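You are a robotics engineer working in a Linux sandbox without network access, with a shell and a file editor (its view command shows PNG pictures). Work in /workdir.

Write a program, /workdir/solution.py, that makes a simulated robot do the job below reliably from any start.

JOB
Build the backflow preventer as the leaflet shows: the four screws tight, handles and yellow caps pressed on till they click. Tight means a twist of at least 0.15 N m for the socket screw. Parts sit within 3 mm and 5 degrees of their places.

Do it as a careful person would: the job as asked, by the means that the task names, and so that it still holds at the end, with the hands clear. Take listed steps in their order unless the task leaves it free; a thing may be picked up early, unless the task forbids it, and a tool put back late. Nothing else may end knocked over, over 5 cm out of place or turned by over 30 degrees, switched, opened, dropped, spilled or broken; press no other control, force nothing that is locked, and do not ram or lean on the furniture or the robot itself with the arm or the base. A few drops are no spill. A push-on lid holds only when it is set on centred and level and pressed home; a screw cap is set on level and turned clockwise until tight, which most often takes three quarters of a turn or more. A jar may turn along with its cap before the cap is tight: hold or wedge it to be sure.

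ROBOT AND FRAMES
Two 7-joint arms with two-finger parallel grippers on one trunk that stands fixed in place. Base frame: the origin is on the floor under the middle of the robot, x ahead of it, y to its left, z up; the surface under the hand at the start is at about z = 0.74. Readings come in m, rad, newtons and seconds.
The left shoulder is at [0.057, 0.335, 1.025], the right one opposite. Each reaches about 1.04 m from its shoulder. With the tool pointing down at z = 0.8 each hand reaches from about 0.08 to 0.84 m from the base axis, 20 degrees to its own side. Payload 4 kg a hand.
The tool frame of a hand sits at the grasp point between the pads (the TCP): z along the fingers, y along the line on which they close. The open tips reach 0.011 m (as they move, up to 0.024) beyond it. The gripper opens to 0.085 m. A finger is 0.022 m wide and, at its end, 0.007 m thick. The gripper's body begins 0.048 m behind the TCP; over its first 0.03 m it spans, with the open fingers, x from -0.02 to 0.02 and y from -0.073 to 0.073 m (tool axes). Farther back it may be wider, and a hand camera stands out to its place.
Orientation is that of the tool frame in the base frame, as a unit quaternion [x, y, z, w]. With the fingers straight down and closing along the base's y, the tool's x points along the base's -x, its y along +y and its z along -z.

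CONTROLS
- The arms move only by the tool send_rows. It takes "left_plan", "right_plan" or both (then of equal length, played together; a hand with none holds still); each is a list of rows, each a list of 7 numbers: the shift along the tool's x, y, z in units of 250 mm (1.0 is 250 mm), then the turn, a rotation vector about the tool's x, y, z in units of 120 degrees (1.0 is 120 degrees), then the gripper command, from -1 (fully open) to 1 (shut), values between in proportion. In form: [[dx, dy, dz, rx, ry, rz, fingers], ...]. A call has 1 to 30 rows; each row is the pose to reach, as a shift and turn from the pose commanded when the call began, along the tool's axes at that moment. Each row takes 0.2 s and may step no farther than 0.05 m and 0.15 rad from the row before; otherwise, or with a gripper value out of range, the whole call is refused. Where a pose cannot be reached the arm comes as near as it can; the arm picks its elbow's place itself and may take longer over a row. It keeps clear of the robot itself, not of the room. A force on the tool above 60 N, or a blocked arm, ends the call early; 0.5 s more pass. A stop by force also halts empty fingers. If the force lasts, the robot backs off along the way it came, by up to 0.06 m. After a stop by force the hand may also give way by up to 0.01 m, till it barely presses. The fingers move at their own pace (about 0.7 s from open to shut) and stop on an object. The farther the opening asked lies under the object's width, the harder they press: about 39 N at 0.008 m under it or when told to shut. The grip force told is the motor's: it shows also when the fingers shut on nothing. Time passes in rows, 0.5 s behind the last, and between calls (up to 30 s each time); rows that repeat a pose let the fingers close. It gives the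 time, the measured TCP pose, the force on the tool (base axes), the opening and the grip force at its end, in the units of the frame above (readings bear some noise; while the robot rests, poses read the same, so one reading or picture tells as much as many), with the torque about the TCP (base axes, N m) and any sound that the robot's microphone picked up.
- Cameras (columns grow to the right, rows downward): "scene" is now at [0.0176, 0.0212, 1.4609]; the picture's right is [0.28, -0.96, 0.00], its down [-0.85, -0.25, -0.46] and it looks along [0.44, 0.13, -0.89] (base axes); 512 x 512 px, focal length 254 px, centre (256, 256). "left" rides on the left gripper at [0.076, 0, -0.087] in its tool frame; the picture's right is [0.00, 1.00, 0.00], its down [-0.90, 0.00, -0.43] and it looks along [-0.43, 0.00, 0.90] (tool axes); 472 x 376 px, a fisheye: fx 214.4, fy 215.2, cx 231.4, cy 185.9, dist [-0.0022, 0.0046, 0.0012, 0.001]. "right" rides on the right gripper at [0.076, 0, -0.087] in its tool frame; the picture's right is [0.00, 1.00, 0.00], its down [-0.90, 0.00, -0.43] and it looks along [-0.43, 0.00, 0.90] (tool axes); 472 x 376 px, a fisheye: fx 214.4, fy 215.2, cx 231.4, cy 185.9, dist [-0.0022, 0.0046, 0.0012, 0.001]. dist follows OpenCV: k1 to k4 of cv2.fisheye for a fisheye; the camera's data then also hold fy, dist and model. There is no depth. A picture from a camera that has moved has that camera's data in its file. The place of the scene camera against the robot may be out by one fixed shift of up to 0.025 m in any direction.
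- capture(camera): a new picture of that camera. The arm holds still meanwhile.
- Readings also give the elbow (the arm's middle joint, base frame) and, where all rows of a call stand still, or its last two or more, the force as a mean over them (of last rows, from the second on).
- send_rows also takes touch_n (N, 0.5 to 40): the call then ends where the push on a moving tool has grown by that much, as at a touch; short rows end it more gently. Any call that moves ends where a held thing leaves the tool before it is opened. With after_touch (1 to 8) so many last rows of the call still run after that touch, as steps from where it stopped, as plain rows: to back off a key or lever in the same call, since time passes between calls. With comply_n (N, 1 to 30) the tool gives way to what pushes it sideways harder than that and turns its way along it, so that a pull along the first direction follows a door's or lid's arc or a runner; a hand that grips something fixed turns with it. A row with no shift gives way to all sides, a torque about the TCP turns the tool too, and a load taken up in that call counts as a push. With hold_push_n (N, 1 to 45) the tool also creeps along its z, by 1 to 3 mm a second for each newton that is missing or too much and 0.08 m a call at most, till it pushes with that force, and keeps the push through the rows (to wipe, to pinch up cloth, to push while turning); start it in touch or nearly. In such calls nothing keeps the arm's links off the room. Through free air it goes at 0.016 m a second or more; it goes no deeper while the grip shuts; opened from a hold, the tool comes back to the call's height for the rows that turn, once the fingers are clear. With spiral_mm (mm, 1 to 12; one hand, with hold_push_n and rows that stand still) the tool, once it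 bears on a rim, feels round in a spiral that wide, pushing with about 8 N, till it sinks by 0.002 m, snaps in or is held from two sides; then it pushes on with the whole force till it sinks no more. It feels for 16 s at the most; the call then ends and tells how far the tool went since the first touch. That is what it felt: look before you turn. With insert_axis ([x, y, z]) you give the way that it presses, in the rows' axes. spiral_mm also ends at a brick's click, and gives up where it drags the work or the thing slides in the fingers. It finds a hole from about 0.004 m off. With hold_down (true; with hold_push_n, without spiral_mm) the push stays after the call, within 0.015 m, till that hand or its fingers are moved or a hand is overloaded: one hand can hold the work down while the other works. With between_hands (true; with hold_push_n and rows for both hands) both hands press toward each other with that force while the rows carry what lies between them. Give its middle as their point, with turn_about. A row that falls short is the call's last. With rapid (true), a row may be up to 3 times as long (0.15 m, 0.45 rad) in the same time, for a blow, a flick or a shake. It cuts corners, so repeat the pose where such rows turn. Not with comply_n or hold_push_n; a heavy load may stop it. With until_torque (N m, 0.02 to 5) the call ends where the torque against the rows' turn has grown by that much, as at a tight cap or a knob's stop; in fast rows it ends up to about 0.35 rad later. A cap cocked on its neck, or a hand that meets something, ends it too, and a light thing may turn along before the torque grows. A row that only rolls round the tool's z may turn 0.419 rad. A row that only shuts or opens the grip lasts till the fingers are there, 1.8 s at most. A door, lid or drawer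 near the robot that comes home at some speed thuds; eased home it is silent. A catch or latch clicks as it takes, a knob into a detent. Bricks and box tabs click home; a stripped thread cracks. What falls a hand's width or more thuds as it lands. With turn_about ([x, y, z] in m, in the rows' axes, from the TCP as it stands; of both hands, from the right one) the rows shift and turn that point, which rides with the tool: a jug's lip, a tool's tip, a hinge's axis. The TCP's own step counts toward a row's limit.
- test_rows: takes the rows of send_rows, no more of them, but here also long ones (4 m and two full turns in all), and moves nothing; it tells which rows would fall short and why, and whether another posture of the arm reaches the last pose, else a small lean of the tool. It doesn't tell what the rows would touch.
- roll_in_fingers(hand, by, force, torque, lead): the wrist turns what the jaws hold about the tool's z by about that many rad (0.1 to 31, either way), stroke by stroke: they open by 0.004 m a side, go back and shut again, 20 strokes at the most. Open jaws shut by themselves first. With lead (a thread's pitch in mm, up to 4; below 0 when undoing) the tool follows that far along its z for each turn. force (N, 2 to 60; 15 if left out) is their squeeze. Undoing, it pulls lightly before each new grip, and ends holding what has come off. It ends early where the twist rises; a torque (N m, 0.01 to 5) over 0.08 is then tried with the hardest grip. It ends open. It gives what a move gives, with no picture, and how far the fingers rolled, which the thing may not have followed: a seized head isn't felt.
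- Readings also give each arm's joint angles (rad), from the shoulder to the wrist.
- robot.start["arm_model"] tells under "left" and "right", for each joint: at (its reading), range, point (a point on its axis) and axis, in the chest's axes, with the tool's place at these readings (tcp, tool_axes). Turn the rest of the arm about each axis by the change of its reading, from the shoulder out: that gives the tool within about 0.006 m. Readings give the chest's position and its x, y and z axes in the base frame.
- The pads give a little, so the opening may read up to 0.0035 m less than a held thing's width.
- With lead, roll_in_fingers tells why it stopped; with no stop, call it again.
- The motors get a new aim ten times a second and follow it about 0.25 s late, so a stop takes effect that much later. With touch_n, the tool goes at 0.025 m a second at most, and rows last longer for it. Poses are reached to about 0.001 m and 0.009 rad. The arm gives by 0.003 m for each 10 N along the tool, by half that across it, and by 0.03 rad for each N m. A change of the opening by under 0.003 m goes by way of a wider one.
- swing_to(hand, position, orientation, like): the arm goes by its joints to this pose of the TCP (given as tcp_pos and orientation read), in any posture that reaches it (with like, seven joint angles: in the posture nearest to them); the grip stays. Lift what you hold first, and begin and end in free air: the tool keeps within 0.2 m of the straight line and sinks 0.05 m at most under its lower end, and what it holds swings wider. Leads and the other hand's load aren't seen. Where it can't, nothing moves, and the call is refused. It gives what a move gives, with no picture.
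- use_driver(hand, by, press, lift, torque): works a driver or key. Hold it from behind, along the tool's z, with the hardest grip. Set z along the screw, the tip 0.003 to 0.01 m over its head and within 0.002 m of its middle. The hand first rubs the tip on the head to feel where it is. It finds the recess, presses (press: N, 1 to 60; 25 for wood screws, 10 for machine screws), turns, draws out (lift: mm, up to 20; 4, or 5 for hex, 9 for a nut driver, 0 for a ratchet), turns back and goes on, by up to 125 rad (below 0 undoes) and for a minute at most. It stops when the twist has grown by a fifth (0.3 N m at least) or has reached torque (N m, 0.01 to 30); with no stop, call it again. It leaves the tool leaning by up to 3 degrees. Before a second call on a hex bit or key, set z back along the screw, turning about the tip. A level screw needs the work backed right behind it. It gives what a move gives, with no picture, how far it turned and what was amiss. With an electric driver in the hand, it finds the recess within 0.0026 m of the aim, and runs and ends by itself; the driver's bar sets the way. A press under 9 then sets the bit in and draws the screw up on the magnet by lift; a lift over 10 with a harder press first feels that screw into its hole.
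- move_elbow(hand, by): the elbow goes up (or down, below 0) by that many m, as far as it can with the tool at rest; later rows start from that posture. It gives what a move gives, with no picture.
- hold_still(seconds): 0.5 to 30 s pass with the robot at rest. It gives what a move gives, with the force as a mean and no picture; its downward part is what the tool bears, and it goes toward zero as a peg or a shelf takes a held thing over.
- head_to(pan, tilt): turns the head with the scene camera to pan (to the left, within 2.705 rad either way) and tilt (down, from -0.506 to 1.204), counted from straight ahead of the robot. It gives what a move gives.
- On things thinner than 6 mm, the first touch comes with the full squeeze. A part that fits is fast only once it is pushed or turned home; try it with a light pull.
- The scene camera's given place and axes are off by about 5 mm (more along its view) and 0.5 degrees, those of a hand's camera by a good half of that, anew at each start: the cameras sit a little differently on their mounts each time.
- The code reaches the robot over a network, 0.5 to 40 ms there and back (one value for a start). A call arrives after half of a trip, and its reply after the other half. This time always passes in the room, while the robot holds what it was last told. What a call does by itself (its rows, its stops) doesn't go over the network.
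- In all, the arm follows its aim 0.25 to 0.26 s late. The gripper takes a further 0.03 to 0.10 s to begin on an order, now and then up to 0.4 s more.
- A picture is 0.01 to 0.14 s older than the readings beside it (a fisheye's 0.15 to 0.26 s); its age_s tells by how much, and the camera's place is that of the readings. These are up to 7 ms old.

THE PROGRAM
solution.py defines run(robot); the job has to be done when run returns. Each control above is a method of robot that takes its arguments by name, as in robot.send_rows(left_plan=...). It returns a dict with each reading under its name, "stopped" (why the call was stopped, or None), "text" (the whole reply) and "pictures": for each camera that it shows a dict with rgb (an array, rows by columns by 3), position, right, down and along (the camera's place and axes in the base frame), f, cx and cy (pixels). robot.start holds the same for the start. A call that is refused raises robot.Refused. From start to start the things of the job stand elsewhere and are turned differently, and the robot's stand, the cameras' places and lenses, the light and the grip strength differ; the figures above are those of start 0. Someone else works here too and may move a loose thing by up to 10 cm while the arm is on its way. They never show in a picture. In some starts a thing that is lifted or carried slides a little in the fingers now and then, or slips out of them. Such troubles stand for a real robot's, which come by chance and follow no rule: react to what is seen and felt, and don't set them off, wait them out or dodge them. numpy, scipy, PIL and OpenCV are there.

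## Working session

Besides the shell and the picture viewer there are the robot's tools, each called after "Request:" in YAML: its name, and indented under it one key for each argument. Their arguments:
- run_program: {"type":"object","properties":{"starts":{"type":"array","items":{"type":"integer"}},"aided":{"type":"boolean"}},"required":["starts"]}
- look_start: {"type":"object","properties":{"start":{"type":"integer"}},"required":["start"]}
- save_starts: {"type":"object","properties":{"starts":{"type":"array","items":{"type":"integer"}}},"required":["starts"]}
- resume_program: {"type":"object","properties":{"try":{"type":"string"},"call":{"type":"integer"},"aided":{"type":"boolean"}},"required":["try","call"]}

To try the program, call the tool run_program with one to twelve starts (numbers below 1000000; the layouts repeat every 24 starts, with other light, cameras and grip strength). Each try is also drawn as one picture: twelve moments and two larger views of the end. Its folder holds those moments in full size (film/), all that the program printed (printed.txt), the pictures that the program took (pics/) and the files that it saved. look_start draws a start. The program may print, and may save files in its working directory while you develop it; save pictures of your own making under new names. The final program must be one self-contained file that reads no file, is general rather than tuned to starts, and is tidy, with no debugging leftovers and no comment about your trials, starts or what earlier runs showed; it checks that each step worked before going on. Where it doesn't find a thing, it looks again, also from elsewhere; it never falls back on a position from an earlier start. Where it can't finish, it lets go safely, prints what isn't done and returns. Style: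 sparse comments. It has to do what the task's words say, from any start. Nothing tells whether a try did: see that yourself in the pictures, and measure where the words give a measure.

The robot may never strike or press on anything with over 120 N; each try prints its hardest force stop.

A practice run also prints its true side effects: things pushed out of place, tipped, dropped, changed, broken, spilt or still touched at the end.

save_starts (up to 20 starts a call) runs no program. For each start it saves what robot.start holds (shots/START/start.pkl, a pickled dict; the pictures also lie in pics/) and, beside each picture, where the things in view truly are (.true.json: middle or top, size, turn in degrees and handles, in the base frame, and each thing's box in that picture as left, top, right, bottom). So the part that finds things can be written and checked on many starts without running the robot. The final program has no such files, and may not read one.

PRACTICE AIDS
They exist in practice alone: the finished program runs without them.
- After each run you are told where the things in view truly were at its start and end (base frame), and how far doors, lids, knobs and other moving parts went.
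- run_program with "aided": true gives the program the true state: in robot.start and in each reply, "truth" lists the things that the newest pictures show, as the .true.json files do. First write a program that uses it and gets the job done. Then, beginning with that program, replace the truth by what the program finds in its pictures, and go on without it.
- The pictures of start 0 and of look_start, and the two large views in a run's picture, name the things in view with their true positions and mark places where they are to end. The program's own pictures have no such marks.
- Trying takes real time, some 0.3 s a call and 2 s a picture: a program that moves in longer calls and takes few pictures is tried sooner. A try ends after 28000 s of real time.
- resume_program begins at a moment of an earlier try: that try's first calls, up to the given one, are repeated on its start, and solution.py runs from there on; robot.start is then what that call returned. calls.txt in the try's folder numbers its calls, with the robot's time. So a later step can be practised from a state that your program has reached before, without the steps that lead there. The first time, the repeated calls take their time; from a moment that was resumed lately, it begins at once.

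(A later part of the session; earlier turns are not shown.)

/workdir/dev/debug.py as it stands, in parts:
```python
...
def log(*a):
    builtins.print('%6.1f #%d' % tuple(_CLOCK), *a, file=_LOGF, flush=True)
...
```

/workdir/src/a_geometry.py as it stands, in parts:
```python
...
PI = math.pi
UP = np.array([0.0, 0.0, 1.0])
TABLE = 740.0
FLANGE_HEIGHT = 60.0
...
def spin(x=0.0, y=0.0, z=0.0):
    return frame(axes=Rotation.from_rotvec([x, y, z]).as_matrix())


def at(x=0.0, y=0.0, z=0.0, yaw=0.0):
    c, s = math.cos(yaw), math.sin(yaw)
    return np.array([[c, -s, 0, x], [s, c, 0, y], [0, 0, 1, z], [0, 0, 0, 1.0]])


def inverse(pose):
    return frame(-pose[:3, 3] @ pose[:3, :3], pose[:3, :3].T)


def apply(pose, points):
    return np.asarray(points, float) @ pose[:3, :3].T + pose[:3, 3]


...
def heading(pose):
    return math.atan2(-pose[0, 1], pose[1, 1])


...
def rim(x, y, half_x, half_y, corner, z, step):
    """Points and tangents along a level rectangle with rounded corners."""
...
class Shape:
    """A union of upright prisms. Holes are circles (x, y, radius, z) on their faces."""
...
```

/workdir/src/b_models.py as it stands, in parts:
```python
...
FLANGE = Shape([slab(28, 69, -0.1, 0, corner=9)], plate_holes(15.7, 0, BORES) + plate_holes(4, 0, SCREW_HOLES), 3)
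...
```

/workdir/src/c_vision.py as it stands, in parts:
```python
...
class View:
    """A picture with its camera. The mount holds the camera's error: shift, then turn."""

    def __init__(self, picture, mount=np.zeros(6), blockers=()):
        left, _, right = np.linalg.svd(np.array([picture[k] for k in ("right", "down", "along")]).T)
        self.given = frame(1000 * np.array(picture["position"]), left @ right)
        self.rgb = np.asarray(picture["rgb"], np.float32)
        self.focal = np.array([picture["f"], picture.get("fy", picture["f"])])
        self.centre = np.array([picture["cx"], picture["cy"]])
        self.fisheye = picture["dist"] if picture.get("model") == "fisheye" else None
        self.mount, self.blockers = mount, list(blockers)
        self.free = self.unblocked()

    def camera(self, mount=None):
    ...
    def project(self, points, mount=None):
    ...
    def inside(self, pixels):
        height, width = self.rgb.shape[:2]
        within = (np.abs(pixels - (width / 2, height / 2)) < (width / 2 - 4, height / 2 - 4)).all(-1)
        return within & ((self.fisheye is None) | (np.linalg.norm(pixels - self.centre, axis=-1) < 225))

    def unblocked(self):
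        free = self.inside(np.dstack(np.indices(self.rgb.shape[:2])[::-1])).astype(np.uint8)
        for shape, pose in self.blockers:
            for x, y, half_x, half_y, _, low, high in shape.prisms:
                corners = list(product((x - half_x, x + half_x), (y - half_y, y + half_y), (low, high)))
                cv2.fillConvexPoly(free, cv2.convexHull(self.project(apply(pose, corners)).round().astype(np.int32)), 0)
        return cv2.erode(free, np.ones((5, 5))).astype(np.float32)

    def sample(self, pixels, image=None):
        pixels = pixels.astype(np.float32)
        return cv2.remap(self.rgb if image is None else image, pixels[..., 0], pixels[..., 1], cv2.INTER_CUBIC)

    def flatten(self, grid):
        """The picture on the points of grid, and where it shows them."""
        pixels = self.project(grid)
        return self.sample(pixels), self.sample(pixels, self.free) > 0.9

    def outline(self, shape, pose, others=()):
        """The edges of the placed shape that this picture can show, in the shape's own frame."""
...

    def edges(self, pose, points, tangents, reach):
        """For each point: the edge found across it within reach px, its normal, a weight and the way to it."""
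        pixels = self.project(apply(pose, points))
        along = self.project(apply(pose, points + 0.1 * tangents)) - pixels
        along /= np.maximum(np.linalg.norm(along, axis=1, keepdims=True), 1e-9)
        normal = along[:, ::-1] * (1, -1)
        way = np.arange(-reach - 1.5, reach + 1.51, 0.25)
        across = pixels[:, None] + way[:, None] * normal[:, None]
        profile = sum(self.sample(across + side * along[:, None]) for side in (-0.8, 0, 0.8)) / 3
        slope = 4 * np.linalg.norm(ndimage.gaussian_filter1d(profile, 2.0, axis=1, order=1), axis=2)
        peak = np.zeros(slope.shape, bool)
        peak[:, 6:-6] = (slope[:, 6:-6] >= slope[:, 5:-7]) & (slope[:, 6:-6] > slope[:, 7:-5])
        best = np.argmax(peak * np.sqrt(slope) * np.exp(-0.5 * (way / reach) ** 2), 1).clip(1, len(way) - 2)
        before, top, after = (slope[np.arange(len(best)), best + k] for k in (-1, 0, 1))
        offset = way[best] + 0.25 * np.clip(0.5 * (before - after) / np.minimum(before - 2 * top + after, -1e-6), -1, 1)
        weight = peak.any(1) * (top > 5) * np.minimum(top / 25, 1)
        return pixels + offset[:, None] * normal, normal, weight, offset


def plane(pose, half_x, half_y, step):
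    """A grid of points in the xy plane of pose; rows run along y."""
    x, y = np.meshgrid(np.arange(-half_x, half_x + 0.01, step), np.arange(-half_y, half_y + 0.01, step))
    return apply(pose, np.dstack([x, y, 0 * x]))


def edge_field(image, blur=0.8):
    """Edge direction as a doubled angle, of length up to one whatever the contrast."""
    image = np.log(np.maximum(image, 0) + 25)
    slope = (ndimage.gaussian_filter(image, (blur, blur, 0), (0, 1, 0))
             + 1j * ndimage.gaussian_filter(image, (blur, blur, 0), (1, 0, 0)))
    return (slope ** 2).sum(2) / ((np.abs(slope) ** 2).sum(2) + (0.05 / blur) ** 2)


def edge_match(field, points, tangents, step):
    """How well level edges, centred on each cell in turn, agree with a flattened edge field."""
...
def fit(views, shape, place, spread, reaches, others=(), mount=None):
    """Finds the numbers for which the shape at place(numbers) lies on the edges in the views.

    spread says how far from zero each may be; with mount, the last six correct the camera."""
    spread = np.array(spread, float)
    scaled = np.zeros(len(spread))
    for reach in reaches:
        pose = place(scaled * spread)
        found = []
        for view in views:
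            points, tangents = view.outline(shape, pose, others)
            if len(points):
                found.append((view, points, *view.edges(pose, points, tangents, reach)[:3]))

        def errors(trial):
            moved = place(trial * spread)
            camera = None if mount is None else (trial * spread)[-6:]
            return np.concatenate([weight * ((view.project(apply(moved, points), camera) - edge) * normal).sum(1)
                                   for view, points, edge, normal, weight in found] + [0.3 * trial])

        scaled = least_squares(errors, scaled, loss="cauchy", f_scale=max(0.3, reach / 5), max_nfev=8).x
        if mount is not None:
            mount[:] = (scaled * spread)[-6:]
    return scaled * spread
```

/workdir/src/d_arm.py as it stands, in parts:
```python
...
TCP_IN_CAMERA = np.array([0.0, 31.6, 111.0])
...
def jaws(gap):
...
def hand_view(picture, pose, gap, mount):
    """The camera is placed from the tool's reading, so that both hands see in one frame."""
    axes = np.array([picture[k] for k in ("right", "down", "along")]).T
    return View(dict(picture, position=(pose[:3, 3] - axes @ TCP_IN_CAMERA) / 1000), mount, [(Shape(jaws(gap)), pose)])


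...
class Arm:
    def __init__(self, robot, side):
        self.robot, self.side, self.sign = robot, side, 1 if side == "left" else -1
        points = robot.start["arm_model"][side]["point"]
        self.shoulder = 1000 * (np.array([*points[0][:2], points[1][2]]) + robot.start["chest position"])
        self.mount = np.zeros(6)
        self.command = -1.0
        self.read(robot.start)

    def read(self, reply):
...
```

Request:
run_program:
  starts: [0,1,2,3,4,5,6,7,8,9,10,11]
  aided: true

```text
start 0: the program ran to its end; ended at 116 s after 68 calls; force stops 0; side effects: none; picture: runs/018_start0/film.png
truly, at the start (base frame, m): check seat middle [0.21, -0.011, 0.75], turned -173.0 degrees; check poppet middle [0.279, -0.063, 0.756], turned -110.0 degrees; check seat middle [0.447, 0.202, 0.75], turned -72.0 degrees; check poppet middle [0.249, -0.111, 0.756], turned 81.0 degrees; cover gasket middle [0.354, 0.308, 0.759], turned -86.0 degrees; domed cover middle [0.26, 0.381, 0.756], turned 101.0 degrees; socket screw middle [0.413, 0.276, 0.756], turned 174.0 degrees; socket screw middle [0.477, -0.086, 0.756], turned 16.0 degrees; socket screw middle [0.32, -0.137, 0.756], turned -89.0 degrees; socket screw middle [0.302, -0.181, 0.756], turned -85.0 degrees; wing handle middle [0.444, 0.059, 0.749], turned -75.0 degrees; wing handle middle [0.276, 0.064, 0.749], turned 59.0 degrees; test cap middle [0.434, 0.127, 0.748], turned -11.0 degrees; test cap middle [0.324, 0.179, 0.748], turned 58.0 degrees; test cap middle [0.335, 0.129, 0.748], turned 53.0 degrees; tee hex key middle [0.498, 0.356, 0.808], turned -2.0 degrees
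truly, at the end (base frame, m): check seat middle [0.21, -0.011, 0.75], turned -173.0 degrees; check poppet middle [0.279, -0.063, 0.756], turned -110.0 degrees; check seat middle [0.447, 0.202, 0.75], turned -72.0 degrees; check poppet middle [0.249, -0.111, 0.756], turned 81.0 degrees; cover gasket middle [0.354, 0.308, 0.759], turned -86.0 degrees; domed cover middle [0.26, 0.381, 0.756], turned 101.0 degrees; socket screw middle [0.413, 0.276, 0.756], turned 174.0 degrees; socket screw middle [0.477, -0.086, 0.756], turned 16.0 degrees; socket screw middle [0.32, -0.137, 0.756], turned -89.0 degrees; socket screw middle [0.302, -0.181, 0.756], turned -85.0 degrees; wing handle middle [0.444, 0.059, 0.749], turned -75.0 degrees; wing handle middle [0.276, 0.064, 0.749], turned 59.0 degrees; test cap middle [0.434, 0.127, 0.748], turned -11.0 degrees; test cap middle [0.324, 0.179, 0.748], turned 58.0 degrees; test cap middle [0.335, 0.129, 0.748], turned 53.0 degrees; tee hex key middle [0.498, 0.356, 0.808], turned -2.0 degrees

start 1: the program ran to its end; ended at 95 s after 60 calls; force stops 0; side effects: none; picture: runs/018_start1/film.png
truly, at the start (base frame, m): check seat middle [0.407, 0.187, 0.75], turned 128.0 degrees; check poppet middle [0.428, 0.126, 0.756], turned 15.0 degrees; check seat middle [0.303, -0.075, 0.75], turned -61.0 degrees; check poppet middle [0.341, 0.207, 0.756], turned -20.0 degrees; cover gasket middle [0.432, 0.298, 0.759], turned -103.0 degrees; domed cover middle [0.307, 0.333, 0.756], turned -58.0 degrees; socket screw middle [0.38, -0.102, 0.756], turned -109.0 degrees; socket screw middle [0.312, 0.036, 0.756], turned -33.0 degrees; socket screw middle [0.38, 0.134, 0.756], turned 35.0 degrees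; wing handle middle [0.314, -0.15, 0.749], turned -9.0 degrees; wing handle middle [0.409, 0.022, 0.749], turned 21.0 degrees; test cap middle [0.304, 0.135, 0.748], turned 57.0 degrees; test cap middle [0.362, -0.03, 0.748], turned -84.0 degrees; test cap middle [0.496, 0.134, 0.748], turned -154.0 degrees; tee hex key middle [0.539, 0.314, 0.808], turned 4.0 degrees; screw block middle [0.43, -0.095, 0.753], turned -90.0 degrees
truly, at the end (base frame, m): check seat middle [0.407, 0.187, 0.75], turned 128.0 degrees; check poppet middle [0.428, 0.126, 0.756], turned 15.0 degrees; check seat middle [0.303, -0.075, 0.75], turned -61.0 degrees; check poppet middle [0.341, 0.207, 0.756], turned -20.0 degrees; cover gasket middle [0.432, 0.298, 0.759], turned -103.0 degrees; domed cover middle [0.307, 0.333, 0.756], turned -58.0 degrees; socket screw middle [0.38, -0.102, 0.756], turned -109.0 degrees; socket screw middle [0.596, 0.102, 0.756], turned -89.0 degrees; socket screw middle [0.312, 0.036, 0.756], turned -33.0 degrees; socket screw middle [0.38, 0.134, 0.756], turned 35.0 degrees; wing handle middle [0.314, -0.15, 0.749], turned -9.0 degrees; wing handle middle [0.409, 0.022, 0.749], turned 21.0 degrees; test cap middle [0.304, 0.135, 0.748], turned 57.0 degrees; test cap middle [0.362, -0.03, 0.748], turned -84.0 degrees; test cap middle [0.496, 0.134, 0.748], turned -154.0 degrees; blue plug middle [0.462, -0.486, 0.747], turned -90.0 degrees

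start 2: the program ran to its end; ended at 88 s after 55 calls; force stops 0; side effects: none; picture: runs/018_start2/film.png
truly, at the start (base frame, m): check seat middle [0.544, -0.141, 0.75], turned 0.0 degrees; check poppet middle [0.647, 0.094, 0.756], turned -47.0 degrees; check seat middle [0.7, -0.245, 0.75], turned -115.0 degrees; check poppet middle [0.682, -0.058, 0.756], turned 82.0 degrees; cover gasket middle [0.63, 0.224, 0.759], turned -101.0 degrees; domed cover middle [0.513, 0.191, 0.756], turned -106.0 degrees; socket screw middle [0.709, 0.116, 0.756], turned -25.0 degrees; socket screw middle [0.558, -0.056, 0.756], turned -142.0 degrees; wing handle middle [0.576, 0.013, 0.749], turned 4.0 degrees; wing handle middle [0.57, -0.239, 0.749], turned -133.0 degrees; test cap middle [0.499, -0.285, 0.748], turned -8.0 degrees; test cap middle [0.498, -0.201, 0.748], turned -79.0 degrees; test cap middle [0.706, 0.012, 0.748], turned 85.0 degrees; yellow drip tube middle [0.563, -0.334, 0.744]; red drip tube middle [0.563, -0.426, 0.744]; screw block middle [0.63, -0.195, 0.753], turned -90.0 degrees
truly, at the end (base frame, m): check seat middle [0.544, -0.141, 0.75], turned 0.0 degrees; check poppet middle [0.647, 0.094, 0.756], turned -47.0 degrees; check seat middle [0.7, -0.245, 0.75], turned -115.0 degrees; check poppet middle [0.682, -0.058, 0.756], turned 82.0 degrees; cover gasket middle [0.63, 0.224, 0.759], turned -101.0 degrees; domed cover middle [0.513, 0.191, 0.756], turned -106.0 degrees; socket screw middle [0.709, 0.116, 0.756], turned -25.0 degrees; socket screw middle [0.694, -0.127, 0.756], turned 87.0 degrees; socket screw middle [0.788, -0.067, 0.756], turned -116.0 degrees; socket screw middle [0.558, -0.056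, 0.756], turned -142.0 degrees; wing handle middle [0.576, 0.013, 0.749], turned 4.0 degrees; wing handle middle [0.57, -0.239, 0.749], turned -133.0 degrees; test cap middle [0.499, -0.285, 0.748], turned -8.0 degrees; test cap middle [0.498, -0.201, 0.748], turned -79.0 degrees; test cap middle [0.706, 0.012, 0.748], turned 85.0 degrees; green drip tube middle [0.563, -0.518, 0.744]

start 3: the program ran to its end; ended at 96 s after 60 calls; force stops 0; side effects: none; picture: runs/018_start3/film.png
truly, at the start (base frame, m): check seat middle [0.39, 0.177, 0.75], turned 179.0 degrees; check poppet middle [0.339, -0.148, 0.756], turned -7.0 degrees; check seat middle [0.458, 0.013, 0.75], turned -120.0 degrees; check poppet middle [0.46, 0.183, 0.756], turned 125.0 degrees; cover gasket middle [0.475, 0.292, 0.759], turned -89.0 degrees; domed cover middle [0.366, 0.298, 0.756], turned 122.0 degrees; socket screw middle [0.354, 0.108, 0.756], turned 29.0 degrees; socket screw middle [0.403, -0.02, 0.756], turned -110.0 degrees; socket screw middle [0.4, 0.033, 0.756], turned -69.0 degrees; socket screw middle [0.422, -0.175, 0.756], turned -83.0 degrees; wing handle middle [0.646, 0.145, 0.749], turned 91.0 degrees; wing handle middle [0.455, 0.086, 0.749], turned 70.0 degrees; test cap middle [0.516, 0.072, 0.748], turned -93.0 degrees; test cap middle [0.538, -0.114, 0.748], turned -131.0 degrees; test cap middle [0.336, 0.013, 0.748], turned -13.0 degrees; screw block middle [0.48, -0.095, 0.753], turned -90.0 degrees
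truly, at the end (base frame, m): check seat middle [0.39, 0.177, 0.75], turned 179.0 degrees; check poppet middle [0.339, -0.148, 0.756], turned -7.0 degrees; check seat middle [0.458, 0.013, 0.75], turned -120.0 degrees; check poppet middle [0.46, 0.183, 0.756], turned 125.0 degrees; cover gasket middle [0.475, 0.292, 0.759], turned -89.0 degrees; domed cover middle [0.366, 0.298, 0.756], turned 122.0 degrees; socket screw middle [0.354, 0.108, 0.756], turned 29.0 degrees; socket screw middle [0.403, -0.02, 0.756], turned -110.0 degrees; socket screw middle [0.4, 0.033, 0.756], turned -69.0 degrees; socket screw middle [0.422, -0.175, 0.756], turned -83.0 degrees; wing handle middle [0.646, 0.145, 0.749], turned 91.0 degrees; wing handle middle [0.455, 0.086, 0.749], turned 70.0 degrees; test cap middle [0.516, 0.072, 0.748], turned -93.0 degrees; test cap middle [0.538, -0.114, 0.748], turned -131.0 degrees; test cap middle [0.336, 0.013, 0.748], turned -13.0 degrees; blue plug middle [0.512, -0.486, 0.747], turned -90.0 degrees

start 4: the program ran to its end; ended at 96 s after 60 calls; force stops 0; side effects: none; picture: runs/018_start4/film.png
truly, at the start (base frame, m): check seat middle [0.342, -0.029, 0.75], turned -24.0 degrees; check poppet middle [0.508, 0.199, 0.756], turned 39.0 degrees; check seat middle [0.6, 0.126, 0.75], turned 166.0 degrees; check poppet middle [0.447, 0.117, 0.756], turned 11.0 degrees; cover gasket middle [0.45, 0.315, 0.759], turned -123.0 degrees; domed cover middle [0.327, 0.296, 0.756], turned -78.0 degrees; socket screw middle [0.325, 0.109, 0.756], turned 121.0 degrees; socket screw middle [0.352, 0.05, 0.756], turned 137.0 degrees; socket screw middle [0.492, 0.147, 0.756], turned -120.0 degrees; socket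 screw middle [0.29, -0.12, 0.756], turned 20.0 degrees; wing handle middle [0.282, 0.033, 0.749], turned 115.0 degrees; wing handle middle [0.388, 0.108, 0.749], turned 40.0 degrees; test cap middle [0.399, -0.193, 0.748], turned 173.0 degrees; test cap middle [0.488, -0.019, 0.748], turned -92.0 degrees; test cap middle [0.329, 0.157, 0.748], turned 87.0 degrees; tee hex key middle [0.598, 0.36, 0.808], turned -5.0 degrees
truly, at the end (base frame, m): check seat middle [0.342, -0.029, 0.75], turned -24.0 degrees; check poppet middle [0.508, 0.199, 0.756], turned 39.0 degrees; check seat middle [0.6, 0.126, 0.75], turned 166.0 degrees; check poppet middle [0.447, 0.117, 0.756], turned 11.0 degrees; cover gasket middle [0.45, 0.315, 0.759], turned -123.0 degrees; domed cover middle [0.327, 0.296, 0.756], turned -78.0 degrees; socket screw middle [0.325, 0.109, 0.756], turned 121.0 degrees; socket screw middle [0.352, 0.05, 0.756], turned 137.0 degrees; socket screw middle [0.492, 0.147, 0.756], turned -120.0 degrees; socket screw middle [0.29, -0.12, 0.756], turned 20.0 degrees; wing handle middle [0.282, 0.033, 0.749], turned 115.0 degrees; wing handle middle [0.388, 0.108, 0.749], turned 40.0 degrees; test cap middle [0.399, -0.193, 0.748], turned 173.0 degrees; test cap middle [0.488, -0.019, 0.748], turned -92.0 degrees; test cap middle [0.329, 0.157, 0.748], turned 87.0 degrees; blue plug middle [0.462, -0.486, 0.747], turned -90.0 degrees

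start 5: the program ran to its end; ended at 117 s after 70 calls; force stops 0; side effects: none; picture: runs/018_start5/film.png
truly, at the start (base frame, m): check seat middle [0.557, 0.019, 0.75], turned -122.0 degrees; check poppet middle [0.378, -0.202, 0.756], turned -107.0 degrees; check seat middle [0.411, -0.273, 0.75], turned 1.0 degrees; check poppet middle [0.535, -0.262, 0.756], turned 81.0 degrees; cover gasket middle [0.47, 0.14, 0.759], turned -90.0 degrees; domed cover middle [0.348, 0.163, 0.756], turned -58.0 degrees; socket screw middle [0.47, -0.078, 0.756], turned 100.0 degrees; socket screw middle [0.363, -0.256, 0.756], turned -44.0 degrees; socket screw middle [0.608, -0.274, 0.756], turned 48.0 degrees; socket screw middle [0.434, -0.041, 0.756], turned 52.0 degrees; wing handle middle [0.414, -0.098, 0.749], turned -1.0 degrees; wing handle middle [0.539, -0.096, 0.749], turned -152.0 degrees; test cap middle [0.502, 0.008, 0.748], turned 32.0 degrees; test cap middle [0.316, -0.238, 0.748], turned -15.0 degrees; tee hex key middle [0.563, 0.165, 0.808], turned 8.0 degrees; key block middle [0.563, 0.165, 0.761], turned 8.0 degrees
truly, at the end (base frame, m): check seat middle [0.557, 0.019, 0.75], turned -122.0 degrees; check poppet middle [0.378, -0.202, 0.756], turned -107.0 degrees; check seat middle [0.411, -0.273, 0.75], turned 1.0 degrees; check poppet middle [0.535, -0.262, 0.756], turned 81.0 degrees; cover gasket middle [0.47, 0.14, 0.759], turned -90.0 degrees; domed cover middle [0.348, 0.163, 0.756], turned -58.0 degrees; socket screw middle [0.47, -0.078, 0.756], turned 100.0 degrees; socket screw middle [0.363, -0.256, 0.756], turned -44.0 degrees; socket screw middle [0.608, -0.274, 0.756], turned 48.0 degrees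; socket screw middle [0.434, -0.041, 0.756], turned 52.0 degrees; wing handle middle [0.414, -0.098, 0.749], turned -1.0 degrees; wing handle middle [0.539, -0.096, 0.749], turned -152.0 degrees; test cap middle [0.502, 0.008, 0.748], turned 32.0 degrees; test cap middle [0.316, -0.238, 0.748], turned -15.0 degrees; tee hex key middle [0.563, 0.165, 0.808], turned 8.0 degrees; gasket rest middle [0.47, 0.14, 0.749], turned -90.0 degrees

start 6: the program ran to its end; ended at 98 s after 61 calls; force stops 0; side effects: none; picture: runs/018_start6/film.png
truly, at the start (base frame, m): check seat middle [0.433, 0.282, 0.75], turned -66.0 degrees; check poppet middle [0.252, -0.025, 0.756], turned -99.0 degrees; check seat middle [0.24, 0.068, 0.75], turned 149.0 degrees; check poppet middle [0.263, -0.079, 0.756], turned 126.0 degrees; cover gasket middle [0.36, 0.295, 0.759], turned -89.0 degrees; domed cover middle [0.277, 0.281, 0.756], turned -85.0 degrees; socket screw middle [0.328, -0.235, 0.756], turned 2.0 degrees; socket screw middle [0.427, 0.065, 0.756], turned -142.0 degrees; socket screw middle [0.318, 0.072, 0.756], turned 98.0 degrees; socket screw middle [0.317, -0.148, 0.756], turned -126.0 degrees; wing handle middle [0.403, 0.136, 0.749], turned -174.0 degrees; wing handle middle [0.437, 0.0, 0.749], turned 90.0 degrees; test cap middle [0.47, -0.188, 0.748], turned 160.0 degrees; test cap middle [0.374, 0.031, 0.748], turned -122.0 degrees; test cap middle [0.298, 0.019, 0.748], turned -176.0 degrees; backflow leaflet middle [0.649, 0.044, 0.873], turned -92.0 degrees
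truly, at the end (base frame, m): check seat middle [0.433, 0.282, 0.75], turned -66.0 degrees; check poppet middle [0.252, -0.025, 0.756], turned -99.0 degrees; check seat middle [0.24, 0.068, 0.75], turned 149.0 degrees; check poppet middle [0.263, -0.079, 0.756], turned 126.0 degrees; cover gasket middle [0.36, 0.295, 0.759], turned -89.0 degrees; domed cover middle [0.277, 0.281, 0.756], turned -85.0 degrees; socket screw middle [0.328, -0.235, 0.756], turned 2.0 degrees; socket screw middle [0.427, 0.065, 0.756], turned -142.0 degrees; socket screw middle [0.318, 0.072, 0.756], turned 98.0 degrees; socket screw middle [0.317, -0.148, 0.756], turned -126.0 degrees; wing handle middle [0.403, 0.136, 0.749], turned -174.0 degrees; wing handle middle [0.437, 0.0, 0.749], turned 90.0 degrees; test cap middle [0.47, -0.188, 0.748], turned 160.0 degrees; test cap middle [0.374, 0.031, 0.748], turned -122.0 degrees; test cap middle [0.298, 0.019, 0.748], turned -176.0 degrees; blue plug middle [0.412, -0.486, 0.747], turned -90.0 degrees

start 7: the program ran to its end; ended at 96 s after 60 calls; force stops 0; side effects: none; picture: runs/018_start7/film.png
truly, at the start (base frame, m): check seat middle [0.392, 0.001, 0.75], turned -31.0 degrees; check poppet middle [0.392, 0.064, 0.756], turned -88.0 degrees; check seat middle [0.49, 0.081, 0.75], turned -53.0 degrees; check poppet middle [0.323, 0.006, 0.756], turned -64.0 degrees; cover gasket middle [0.458, 0.268, 0.759], turned -90.0 degrees; domed cover middle [0.362, 0.344, 0.756], turned -74.0 degrees; socket screw middle [0.527, 0.186, 0.756], turned 68.0 degrees; socket screw middle [0.495, 0.161, 0.756], turned 83.0 degrees; socket screw middle [0.549, 0.077, 0.756], turned -45.0 degrees;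 socket screw middle [0.615, -0.098, 0.756], turned -129.0 degrees; wing handle middle [0.322, 0.073, 0.749], turned -76.0 degrees; wing handle middle [0.422, -0.08, 0.749], turned 101.0 degrees; test cap middle [0.324, -0.07, 0.748], turned -58.0 degrees; test cap middle [0.535, 0.262, 0.748], turned 69.0 degrees; test cap middle [0.33, -0.199, 0.748], turned -88.0 degrees; yellow plug middle [0.511, -0.208, 0.747], turned -90.0 degrees
truly, at the end (base frame, m): check seat middle [0.392, 0.001, 0.75], turned -31.0 degrees; check poppet middle [0.392, 0.064, 0.756], turned -88.0 degrees; check seat middle [0.49, 0.081, 0.75], turned -53.0 degrees; check poppet middle [0.323, 0.006, 0.756], turned -64.0 degrees; cover gasket middle [0.458, 0.268, 0.759], turned -90.0 degrees; domed cover middle [0.362, 0.344, 0.756], turned -74.0 degrees; socket screw middle [0.527, 0.186, 0.756], turned 68.0 degrees; socket screw middle [0.495, 0.161, 0.756], turned 83.0 degrees; socket screw middle [0.549, 0.077, 0.756], turned -45.0 degrees; socket screw middle [0.615, -0.098, 0.756], turned -129.0 degrees; wing handle middle [0.322, 0.073, 0.749], turned -76.0 degrees; wing handle middle [0.422, -0.08, 0.749], turned 101.0 degrees; test cap middle [0.324, -0.07, 0.748], turned -58.0 degrees; test cap middle [0.535, 0.262, 0.748], turned 69.0 degrees; test cap middle [0.33, -0.199, 0.748], turned -88.0 degrees; tee hex key middle [0.561, 0.412, 0.808], turned -3.0 degrees

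start 8: the program ran to its end; ended at 95 s after 59 calls; force stops 0; side effects: none; picture: runs/018_start8/film.png
truly, at the start (base frame, m): check seat middle [0.406, 0.021, 0.75], turned -15.0 degrees; check poppet middle [0.311, -0.101, 0.756], turned 120.0 degrees; check seat middle [0.313, -0.024, 0.75], turned -109.0 degrees; check poppet middle [0.491, -0.044, 0.756], turned -147.0 degrees; cover gasket middle [0.411, 0.241, 0.759], turned -86.0 degrees; domed cover middle [0.308, 0.207, 0.756], turned -108.0 degrees; socket screw middle [0.497, 0.128, 0.756], turned 108.0 degrees; socket screw middle [0.413, 0.139, 0.756], turned 45.0 degrees; socket screw middle [0.36, 0.067, 0.756], turned 56.0 degrees; socket screw middle [0.484, -0.098, 0.756], turned 132.0 degrees; wing handle middle [0.478, 0.184, 0.749], turned -98.0 degrees; wing handle middle [0.537, -0.228, 0.749], turned 112.0 degrees; test cap middle [0.46, 0.045, 0.748], turned 80.0 degrees; test cap middle [0.341, -0.185, 0.748], turned 31.0 degrees; test cap middle [0.5, 0.018, 0.748], turned -58.0 degrees; screw block middle [0.43, -0.145, 0.753], turned -90.0 degrees
truly, at the end (base frame, m): check seat middle [0.406, 0.021, 0.75], turned -15.0 degrees; check poppet middle [0.311, -0.101, 0.756], turned 120.0 degrees; check seat middle [0.313, -0.024, 0.75], turned -109.0 degrees; check poppet middle [0.491, -0.044, 0.756], turned -147.0 degrees; cover gasket middle [0.411, 0.241, 0.759], turned -86.0 degrees; domed cover middle [0.308, 0.207, 0.756], turned -108.0 degrees; socket screw middle [0.497, 0.128, 0.756], turned 108.0 degrees; socket screw middle [0.413, 0.139, 0.756], turned 45.0 degrees; socket screw middle [0.36, 0.067, 0.756], turned 56.0 degrees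; socket screw middle [0.484, -0.098, 0.756], turned 132.0 degrees; wing handle middle [0.478, 0.184, 0.749], turned -98.0 degrees; wing handle middle [0.537, -0.228, 0.749], turned 112.0 degrees; test cap middle [0.46, 0.045, 0.748], turned 80.0 degrees; test cap middle [0.341, -0.185, 0.748], turned 31.0 degrees; test cap middle [0.5, 0.018, 0.748], turned -58.0 degrees; blue plug middle [0.462, -0.536, 0.747], turned -90.0 degrees

start 9: the program ran to its end; ended at 94 s after 60 calls; force stops 0; side effects: none; picture: runs/018_start9/film.png
truly, at the start (base frame, m): check seat middle [0.562, 0.032, 0.75], turned 158.0 degrees; check poppet middle [0.427, -0.074, 0.756], turned 167.0 degrees; check seat middle [0.363, -0.195, 0.75], turned -128.0 degrees; check poppet middle [0.643, -0.015, 0.756], turned 46.0 degrees; cover gasket middle [0.471, 0.141, 0.759], turned -91.0 degrees; domed cover middle [0.375, 0.156, 0.756], turned -100.0 degrees; socket screw middle [0.481, -0.06, 0.756], turned 149.0 degrees; socket screw middle [0.404, 0.004, 0.756], turned 151.0 degrees; socket screw middle [0.486, 0.044, 0.756], turned -95.0 degrees; socket screw middle [0.438, 0.045, 0.756], turned -75.0 degrees; wing handle middle [0.354, -0.292, 0.749], turned -178.0 degrees; wing handle middle [0.425, -0.285, 0.749], turned 84.0 degrees; test cap middle [0.374, -0.05, 0.748], turned -159.0 degrees; test cap middle [0.559, -0.075, 0.748], turned 64.0 degrees; test cap middle [0.46, 0.002, 0.748], turned -64.0 degrees; tee hex key middle [0.589, 0.174, 0.808], turned -17.0 degrees
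truly, at the end (base frame, m): check seat middle [0.562, 0.032, 0.75], turned 158.0 degrees; check poppet middle [0.427, -0.074, 0.756], turned 167.0 degrees; check seat middle [0.363, -0.195, 0.75], turned -128.0 degrees; check poppet middle [0.643, -0.015, 0.756], turned 46.0 degrees; cover gasket middle [0.471, 0.141, 0.759], turned -91.0 degrees; domed cover middle [0.375, 0.156, 0.756], turned -100.0 degrees; socket screw middle [0.481, -0.06, 0.756], turned 149.0 degrees; socket screw middle [0.404, 0.004, 0.756], turned 151.0 degrees; socket screw middle [0.486, 0.044, 0.756], turned -95.0 degrees; socket screw middle [0.438, 0.045, 0.756], turned -75.0 degrees; wing handle middle [0.354, -0.292, 0.749], turned -178.0 degrees; wing handle middle [0.425, -0.285, 0.749], turned 84.0 degrees; test cap middle [0.374, -0.05, 0.748], turned -159.0 degrees; test cap middle [0.559, -0.075, 0.748], turned 64.0 degrees; test cap middle [0.46, 0.002, 0.748], turned -64.0 degrees; green drip tube middle [0.413, -0.568, 0.744]

start 10: the program ran to its end; ended at 95 s after 60 calls; force stops 0; side effects: none; picture: runs/018_start10/film.png
truly, at the start (base frame, m): check seat middle [0.509, -0.18, 0.75], turned -149.0 degrees; check poppet middle [0.4, -0.001, 0.756], turned -160.0 degrees; check seat middle [0.312, -0.039, 0.75], turned -72.0 degrees; check poppet middle [0.281, -0.151, 0.756], turned 146.0 degrees; cover gasket middle [0.365, 0.172, 0.759], turned -84.0 degrees; domed cover middle [0.255, 0.242, 0.756], turned -90.0 degrees; socket screw middle [0.249, 0.006, 0.756], turned -56.0 degrees; socket screw middle [0.266, -0.036, 0.756], turned 32.0 degrees; socket screw middle [0.315, -0.108, 0.756], turned -60.0 degrees; socket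 screw middle [0.56, -0.231, 0.756], turned 177.0 degrees; wing handle middle [0.465, 0.128, 0.749], turned -73.0 degrees; wing handle middle [0.452, -0.058, 0.749], turned 176.0 degrees; test cap middle [0.327, 0.014, 0.748], turned -119.0 degrees; test cap middle [0.234, 0.112, 0.748], turned -94.0 degrees; test cap middle [0.271, 0.061, 0.748], turned -112.0 degrees; tee hex key middle [0.484, 0.261, 0.808], turned 20.0 degrees
truly, at the end (base frame, m): check seat middle [0.509, -0.18, 0.75], turned -149.0 degrees; check poppet middle [0.4, -0.001, 0.756], turned -160.0 degrees; check seat middle [0.312, -0.039, 0.75], turned -72.0 degrees; check poppet middle [0.281, -0.151, 0.756], turned 146.0 degrees; cover gasket middle [0.365, 0.172, 0.759], turned -84.0 degrees; domed cover middle [0.255, 0.242, 0.756], turned -90.0 degrees; socket screw middle [0.249, 0.006, 0.756], turned -56.0 degrees; socket screw middle [0.266, -0.036, 0.756], turned 32.0 degrees; socket screw middle [0.315, -0.108, 0.756], turned -60.0 degrees; socket screw middle [0.56, -0.231, 0.756], turned 177.0 degrees; wing handle middle [0.465, 0.128, 0.749], turned -73.0 degrees; wing handle middle [0.452, -0.058, 0.749], turned 176.0 degrees; test cap middle [0.327, 0.014, 0.748], turned -119.0 degrees; test cap middle [0.234, 0.112, 0.748], turned -94.0 degrees; test cap middle [0.271, 0.061, 0.748], turned -112.0 degrees; blue plug middle [0.412, -0.536, 0.747], turned -90.0 degrees

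start 11: the program ran to its end; ended at 94 s after 58 calls; force stops 0; side effects: none; picture: runs/018_start11/film.png
truly, at the start (base frame, m): check seat middle [0.447, 0.153, 0.75], turned 171.0 degrees; check poppet middle [0.65, 0.245, 0.756], turned -117.0 degrees; check seat middle [0.446, -0.06, 0.75], turned -87.0 degrees; check poppet middle [0.606, 0.065, 0.756], turned 36.0 degrees; cover gasket middle [0.575, 0.369, 0.759], turned -93.0 degrees; domed cover middle [0.467, 0.335, 0.756], turned -107.0 degrees; socket screw middle [0.643, 0.197, 0.756], turned -17.0 degrees; socket screw middle [0.556, 0.065, 0.756], turned 95.0 degrees; socket screw middle [0.627, -0.033, 0.756], turned -163.0 degrees; socket screw middle [0.686, -0.12, 0.756], turned 109.0 degrees; wing handle middle [0.523, 0.145, 0.749], turned -95.0 degrees; wing handle middle [0.504, -0.183, 0.749], turned 173.0 degrees; test cap middle [0.453, 0.033, 0.748], turned -136.0 degrees; test cap middle [0.453, 0.1, 0.748], turned 64.0 degrees; test cap middle [0.519, 0.073, 0.748], turned 169.0 degrees; yellow drip tube middle [0.512, -0.184, 0.744]
truly, at the end (base frame, m): check seat middle [0.447, 0.153, 0.75], turned 171.0 degrees; check poppet middle [0.65, 0.245, 0.756], turned -117.0 degrees; check seat middle [0.446, -0.06, 0.75], turned -87.0 degrees; check poppet middle [0.606, 0.065, 0.756], turned 36.0 degrees; cover gasket middle [0.575, 0.369, 0.759], turned -93.0 degrees; domed cover middle [0.467, 0.335, 0.756], turned -107.0 degrees; socket screw middle [0.643, 0.197, 0.756], turned -17.0 degrees; socket screw middle [0.556, 0.065, 0.756], turned 95.0 degrees; socket screw middle [0.627, -0.033, 0.756], turned -163.0 degrees; socket screw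 middle [0.686, -0.12, 0.756], turned 109.0 degrees; wing handle middle [0.523, 0.145, 0.749], turned -95.0 degrees; wing handle middle [0.504, -0.183, 0.749], turned 173.0 degrees; test cap middle [0.453, 0.033, 0.748], turned -136.0 degrees; test cap middle [0.453, 0.1, 0.748], turned 64.0 degrees; test cap middle [0.519, 0.073, 0.748], turned 169.0 degrees; green drip tube middle [0.513, -0.368, 0.744]
```

```bash
cd /workdir; python3 - <<'E'
p='src/c_vision.py'; s=open(p).read()
a=s.index("    def unblocked(self):"); b=s.index("    def sample(")
s=s[:a]+'''    def block(self, shape, pose):
        """Leaves out what this shape covers."""
        self.blockers.append((shape, pose))
        covered = np.zeros(self.free.shape, np.uint8)
        for prism in shape.prisms:
            ring = rim(*prism[:5], 0, 3)[0]
            levels = np.linspace(prism[5], prism[6], 2 + int((prism[6] - prism[5]) / 2))
            for polygon in self.project(apply(pose, ring + levels[:, None, None] * UP)):
                cv2.fillPoly(covered, [polygon.round().astype(np.int32)], 1)
        self.free *= 1 - cv2.dilate(covered, np.ones((3, 3)))
        return self

'''+s[b:]
s=s.replace("def __init__(self, picture, mount=np.zeros(6), blockers=()):","def __init__(self, picture, mount=np.zeros(6)):")
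s=s.replace("""        self.mount, self.blockers = mount, list(blockers)
        self.free = self.unblocked()
""","""        self.mount, self.blockers = mount, []
        self.free = self.inside(np.dstack(np.indices(self.rgb.shape[:2])[::-1])).astype(np.float32)
        self._field = None
""")
s=s.replace('''    def edges(self, pose, points, tangents, reach):
        """For each point: the edge found across it within reach px, its normal, a weight and the way to it."""
        pixels = self.project(apply(pose, points))
        along = self.project(apply(pose, points + 0.1 * tangents)) - pixels
        along /= np.maximum(np.linalg.norm(along, axis=1, keepdims=True), 1e-9)
''','''    def trace(self, pose, points, tangents):
        pixels = self.project(apply(pose, points))
        along = self.project(apply(pose, points + 0.1 * tangents)) - pixels
        return pixels, along / np.maximum(np.linalg.norm(along, axis=-1, keepdims=True), 1e-9)

    def agreement(self, pixels, along):
        """From -1 to 1: whether the picture has an edge at these pixels that runs this way."""
        if self._field is None:
            field = edge_field(self.rgb)
            self._field = np.dstack([field.real, field.imag]).astype(np.float32)
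        field = self.sample(pixels, self._field)
        return field[..., 0] * (along[..., 1] ** 2 - along[..., 0] ** 2) - 2 * field[..., 1] * along.prod(-1)

    def edges(self, pose, points, tangents, reach):
        """For each point: the edge found across it within reach px, its normal and a weight."""
        pixels, along = self.trace(pose, points, tangents)
''')
s=s.replace("return pixels + offset[:, None] * normal, normal, weight, offset","return pixels + offset[:, None] * normal, normal, weight")
s=s.replace("*view.edges(pose, points, tangents, reach)[:3]))","*view.edges(pose, points, tangents, reach)))")
s=s.replace('''        pixels = pixels.astype(np.float32)
        return cv2.remap(self.rgb if image is None else image, pixels[..., 0], pixels[..., 1], cv2.INTER_CUBIC)
''','''        pixels = pixels.astype(np.float32)
        if pixels.ndim == 2:
            return self.sample(pixels[None], image)[0]
        return cv2.remap(self.rgb if image is None else image, pixels[..., 0], pixels[..., 1], cv2.INTER_CUBIC)
''')
open(p,'w').write(s)
p='src/d_arm.py'; s=open(p).read()
s=s.replace("""    return View(dict(picture, position=(pose[:3, 3] - axes @ TCP_IN_CAMERA) / 1000), mount, [(Shape(jaws(gap)), pose)])
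""","""    view = View(dict(picture, position=(pose[:3, 3] - axes @ TCP_IN_CAMERA) / 1000), mount)
    return view.block(Shape(jaws(gap)), pose)
""")
open(p,'w').write(s)
E
cat > src/e_finding.py <<'E'


# ---------------------------------------------------------------- finding the bench

def ramp(value, low, high):
    return np.clip((value - low) / (high - low), 0, 1)


def tints(image, white):
    """Log colour channels against the white of the picture."""
    logs = np.log(np.maximum(image, 0) + 12) - np.log(white + 12)
    return logs[..., 0], logs[..., 1], logs[..., 2]


def white_of(image, seen):
    return np.median(image[seen], 0) if seen.any() else np.full(3, 128.0)


def find_body(view):
    """The body's rough pose in a picture of the head camera, and how well the brass fits it."""
    grid = plane(at(600, 0, TABLE + 45), 600, 700, 4)
    image, seen = view.flatten(grid)
    red, green, blue = tints(image, white_of(image, seen))
    brass = (ramp(red - blue, 0.3, 0.65) * ramp(green - blue, 0.1, 0.3) * ramp(red - green, 0, 0.1) * seen)
    best = (-1, None)
    for yaw in np.radians(np.arange(-88, 89, 2)):
        x, y, _ = np.moveaxis(np.abs(plane(at(yaw=-yaw), 200, 200, 4)), -1, 0)
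        body = ((x < 16) & (y < 170)) | ((x < 28) & (y < 69))
        beside = (x > 26) & (x < 55) & (y < 190) & ~body
        score = cv2.filter2D(brass, -1, body / body.sum() - 0.7 * beside / beside.sum(),
                             borderType=cv2.BORDER_CONSTANT)
        cell = np.unravel_index(score.argmax(), score.shape)
        if score[cell] > best[0]:
            best = score[cell], at(*grid[cell][:2], TABLE + FLANGE_HEIGHT, yaw) @ at(12, 0)
    return best


def find_flange(views, guess):
    grid = plane(guess, 110, 150, 1.5)
    fields = [(edge_field(image, 1.3) * seen, seen) for image, seen in (view.flatten(grid) for view in views)]
    field = sum(f for f, _ in fields) / np.maximum(sum(seen for _, seen in fields), 2)
    points, tangents = FLANGE.outline(1e4 * UP)
    best = (-1, None)
    for yaw in np.radians(np.arange(-10, 11, 2)):
        score = edge_match(field, apply(at(yaw=yaw), points), apply(at(yaw=yaw), tangents), 1.5)
        cell = np.unravel_index(score.argmax(), score.shape)
        if score[cell] > best[0]:
            best = score[cell], at(*grid[cell], heading(guess) + yaw)
    return best


def calibrate(views, body, mount, spread):
    """Fits a camera's mount and the body's pose to the flange together."""
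    numbers = fit(views, FLANGE, lambda n: body @ at(*n[:4]), [*spread, 3, 3, 3, 0.006, 0.006, 0.006],
                  (6, 4, 3, 2, 1.5, 1.5), mount=mount)
    return body @ at(*numbers[:4])


def find_leaflet(views, body, lean_back=0.61):
    """The leaflet is the leaning plane behind the body on which the views' print coincides."""
    prints = []
    for view in views:
        grey = np.log(view.rgb.mean(2) + 12)
        detail = ndimage.gaussian_filter(grey, 1.2) - ndimage.gaussian_filter(grey, 5)
        prints.append(view.free * detail / np.sqrt(ndimage.gaussian_filter(detail ** 2, 6) + 0.002))
    sheet = plane(spin(y=lean_back - PI / 2) @ at(70, -20), 60, 190, 5)

    def foot(away, yaw):
        return body @ at(away, 0, -FLANGE_HEIGHT, yaw)

    def match(trial):
        samples = [view.sample(view.project(apply(foot(*trial), sheet)), p) for view, p in zip(views, prints)]
        return np.mean(sum(samples) ** 2 - sum(s ** 2 for s in samples))

    away, yaw = max(product(range(25, 220, 6), np.arange(-0.5, 0.51, 0.04)), key=match)
    best = max(product(away + np.arange(-4, 5, 2), yaw + np.arange(-0.03, 0.031, 0.015)), key=match)
    return match(best), foot(*best)
E
cat > dev/data.py <<'E'
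from core import *
import os
def load(s):
    d=sorted(glob.glob(f'/workdir/runs/01[89]_start{s}'))[-1]; S=pickle.load(open(d+'/shots.pkl','rb'))
    T={}
    for x in S:
        for t in x[5] or []: T[(t['name'],tuple(t['centre']))]=t
    for f in glob.glob(f'/workdir/shots/{s%24}/pics/*.true.json'):
        for t in json.load(open(f))['things']: T[(t['name'],tuple(t['centre']))]=t
    M={'left':np.zeros(6),'right':np.zeros(6)}
    V=[(x[0],x[1],hand_view(x[4],x[2],x[3],M[x[1]])) for x in S[1:]]
    return View(S[0][4]),V,M,list(T.values()),S
E
cat > dev/t17.py <<'E'
from data import *
out=pickle.load(open('v/cal24.pkl','rb')) if os.path.exists('v/cal24.pkl') else {}
for s in map(int,sys.argv[1:]):
    sc,V,M,T,S=load(s); t0=time.time()
    q,b=find_body(sc); main=V[0][1]; other='left' if main=='right' else 'right'
    q2,b2=find_flange([v for n,sd,v in V if n in('mid','back')],b)
    b3=calibrate([v for n,sd,v in V if n in('mid','back','flange') and sd==main],b2,M[main],[10,10,5,0.05])
    b4=calibrate([v for n,sd,v in V if n in('flange','front') and sd==other],b3,M[other],[10,10,5,0.05])
    t1=time.time()
    lf=[find_leaflet([v for n,sd,v in V if n in('mid','back')],b3,l) for l in ((0.5,0.61,0.7) if s<3 else (0.61,))]
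    tl=[(apply(inverse(b3),np.array(t['centre'])*1000)[:2],t['yaw']+90-round(np.degrees(heading(b3)))) for t in T if 'leaflet' in t['name']]
    print(s,main[0],'%.2f %.2f'%(q,q2),(b2-b)[:2,3],b3[:3,3],'%.2f'%np.degrees(heading(b3)),(b4-b3)[:3,3],'%.2f'%np.degrees(heading(b4)),['%.2f %.0f %.0f'%(l[0],(inverse(b3)@l[1])[0,3],np.degrees(heading(inverse(b3)@l[1]))) for l in lf],tl,'%.1f %.1f'%(t1-t0,time.time()-t1))
    out[s]=(b3,M,max(lf,key=lambda l:l[0])[1])
pickle.dump(out,open('v/cal24.pkl','wb'))
E
python3 dev/t17.py 0 1 2 3 4 5 6 7 8 9 10 11
```

```text
0 l 0.73 0.79 [23.5 -4.5] [494.81 140.21 799.94] 0.07 [-0.04 -0.06  0.  ] -0.05 ['2.13 87 4', '2.28 85 4', '2.29 85 4'] [] 3.1 5.5
1 l 0.73 0.75 [-23.    1.5] [544.8   90.37 800.83] 0.04 [ 0.13 -0.07 -0.69] 0.04 ['2.31 121 -9', '2.75 121 -9', '2.56 115 -9'] [(array([229.19,  -0.54]), -10.0)] 3.1 5.5
2 r 0.73 0.88 [-2.  -1.5] [744.9   -9.73 800.96] 0.02 [ 0.13  0.03 -0.51] 0.24 ['1.14 119 5', '1.45 119 6', '1.40 113 6'] [(array([227.1 ,  -8.36]), 5.0)] 3.2 5.4
3 l 0.73 0.77 [ 1.  -1.5] [594.87  89.89 800.96] -0.00 [ 0.1  -0.07 -0.8 ] -0.15 ['2.70 87 1'] [(array([190.13,  84.12]), 1.0)] 3.2 1.9
4 l 0.72 0.78 [-38.   6.] [545.02  89.92 800.37] 0.01 [ 0.07  0.11 -1.2 ] 0.15 ['4.59 107 -2'] [(array([210.98, -25.94]), -2.0)] 3.1 2.0
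5 r 0.70 0.83 [ 5.5 13.5] [594.92 -59.71 800.53] -0.00 [-0.03 -0.03 -1.91] 0.24 ['1.42 51 -3'] [(array([218.08,  42.72]), -4.0)] 3.3 1.8
6 l 0.74 0.60 [16. -3.] [494.72  90.26 800.48] 0.08 [ 0.23  0.04 -0.03] 0.17 ['2.83 51 -3'] [(array([154.21, -46.46]), -2.0)] 3.2 1.9
7 l 0.74 0.73 [ 1. 15.] [595.   139.81 800.89] -0.06 [0.04 0.13 0.51] -0.11 ['1.29 111 5'] [] 3.2 1.9
8 l 0.73 0.89 [ 5.5 10.5] [545.01  39.88 800.46] -0.07 [-0.16 -0.05 -0.57] 0.04 ['3.24 85 -15'] [(array([182.06, -47.65]), -15.0)] 3.3 2.6
9 r 0.74 0.84 [-15.5  -6. ] [595.09 -59.82 800.84] 0.01 [ 0.13 -0.02  0.25] -0.01 ['1.49 133 -0'] [(array([239.91,  15.78]), -1.0)] 4.2 2.8
10 l 0.75 0.67 [ -5. -21.] [494.9   40.17 800.33] -0.03 [-0.15  0.13 -1.1 ] -0.17 ['1.57 123 1'] [] 3.9 2.8
11 l 0.69 0.68 [-15.5  15. ] [695.03 140.59 800.59] 0.08 [-0.01 -0.49  0.97] -0.07 ['3.18 107 -15'] [(array([207.93, -31.88]), -16.0)] 4.2 2.4
```

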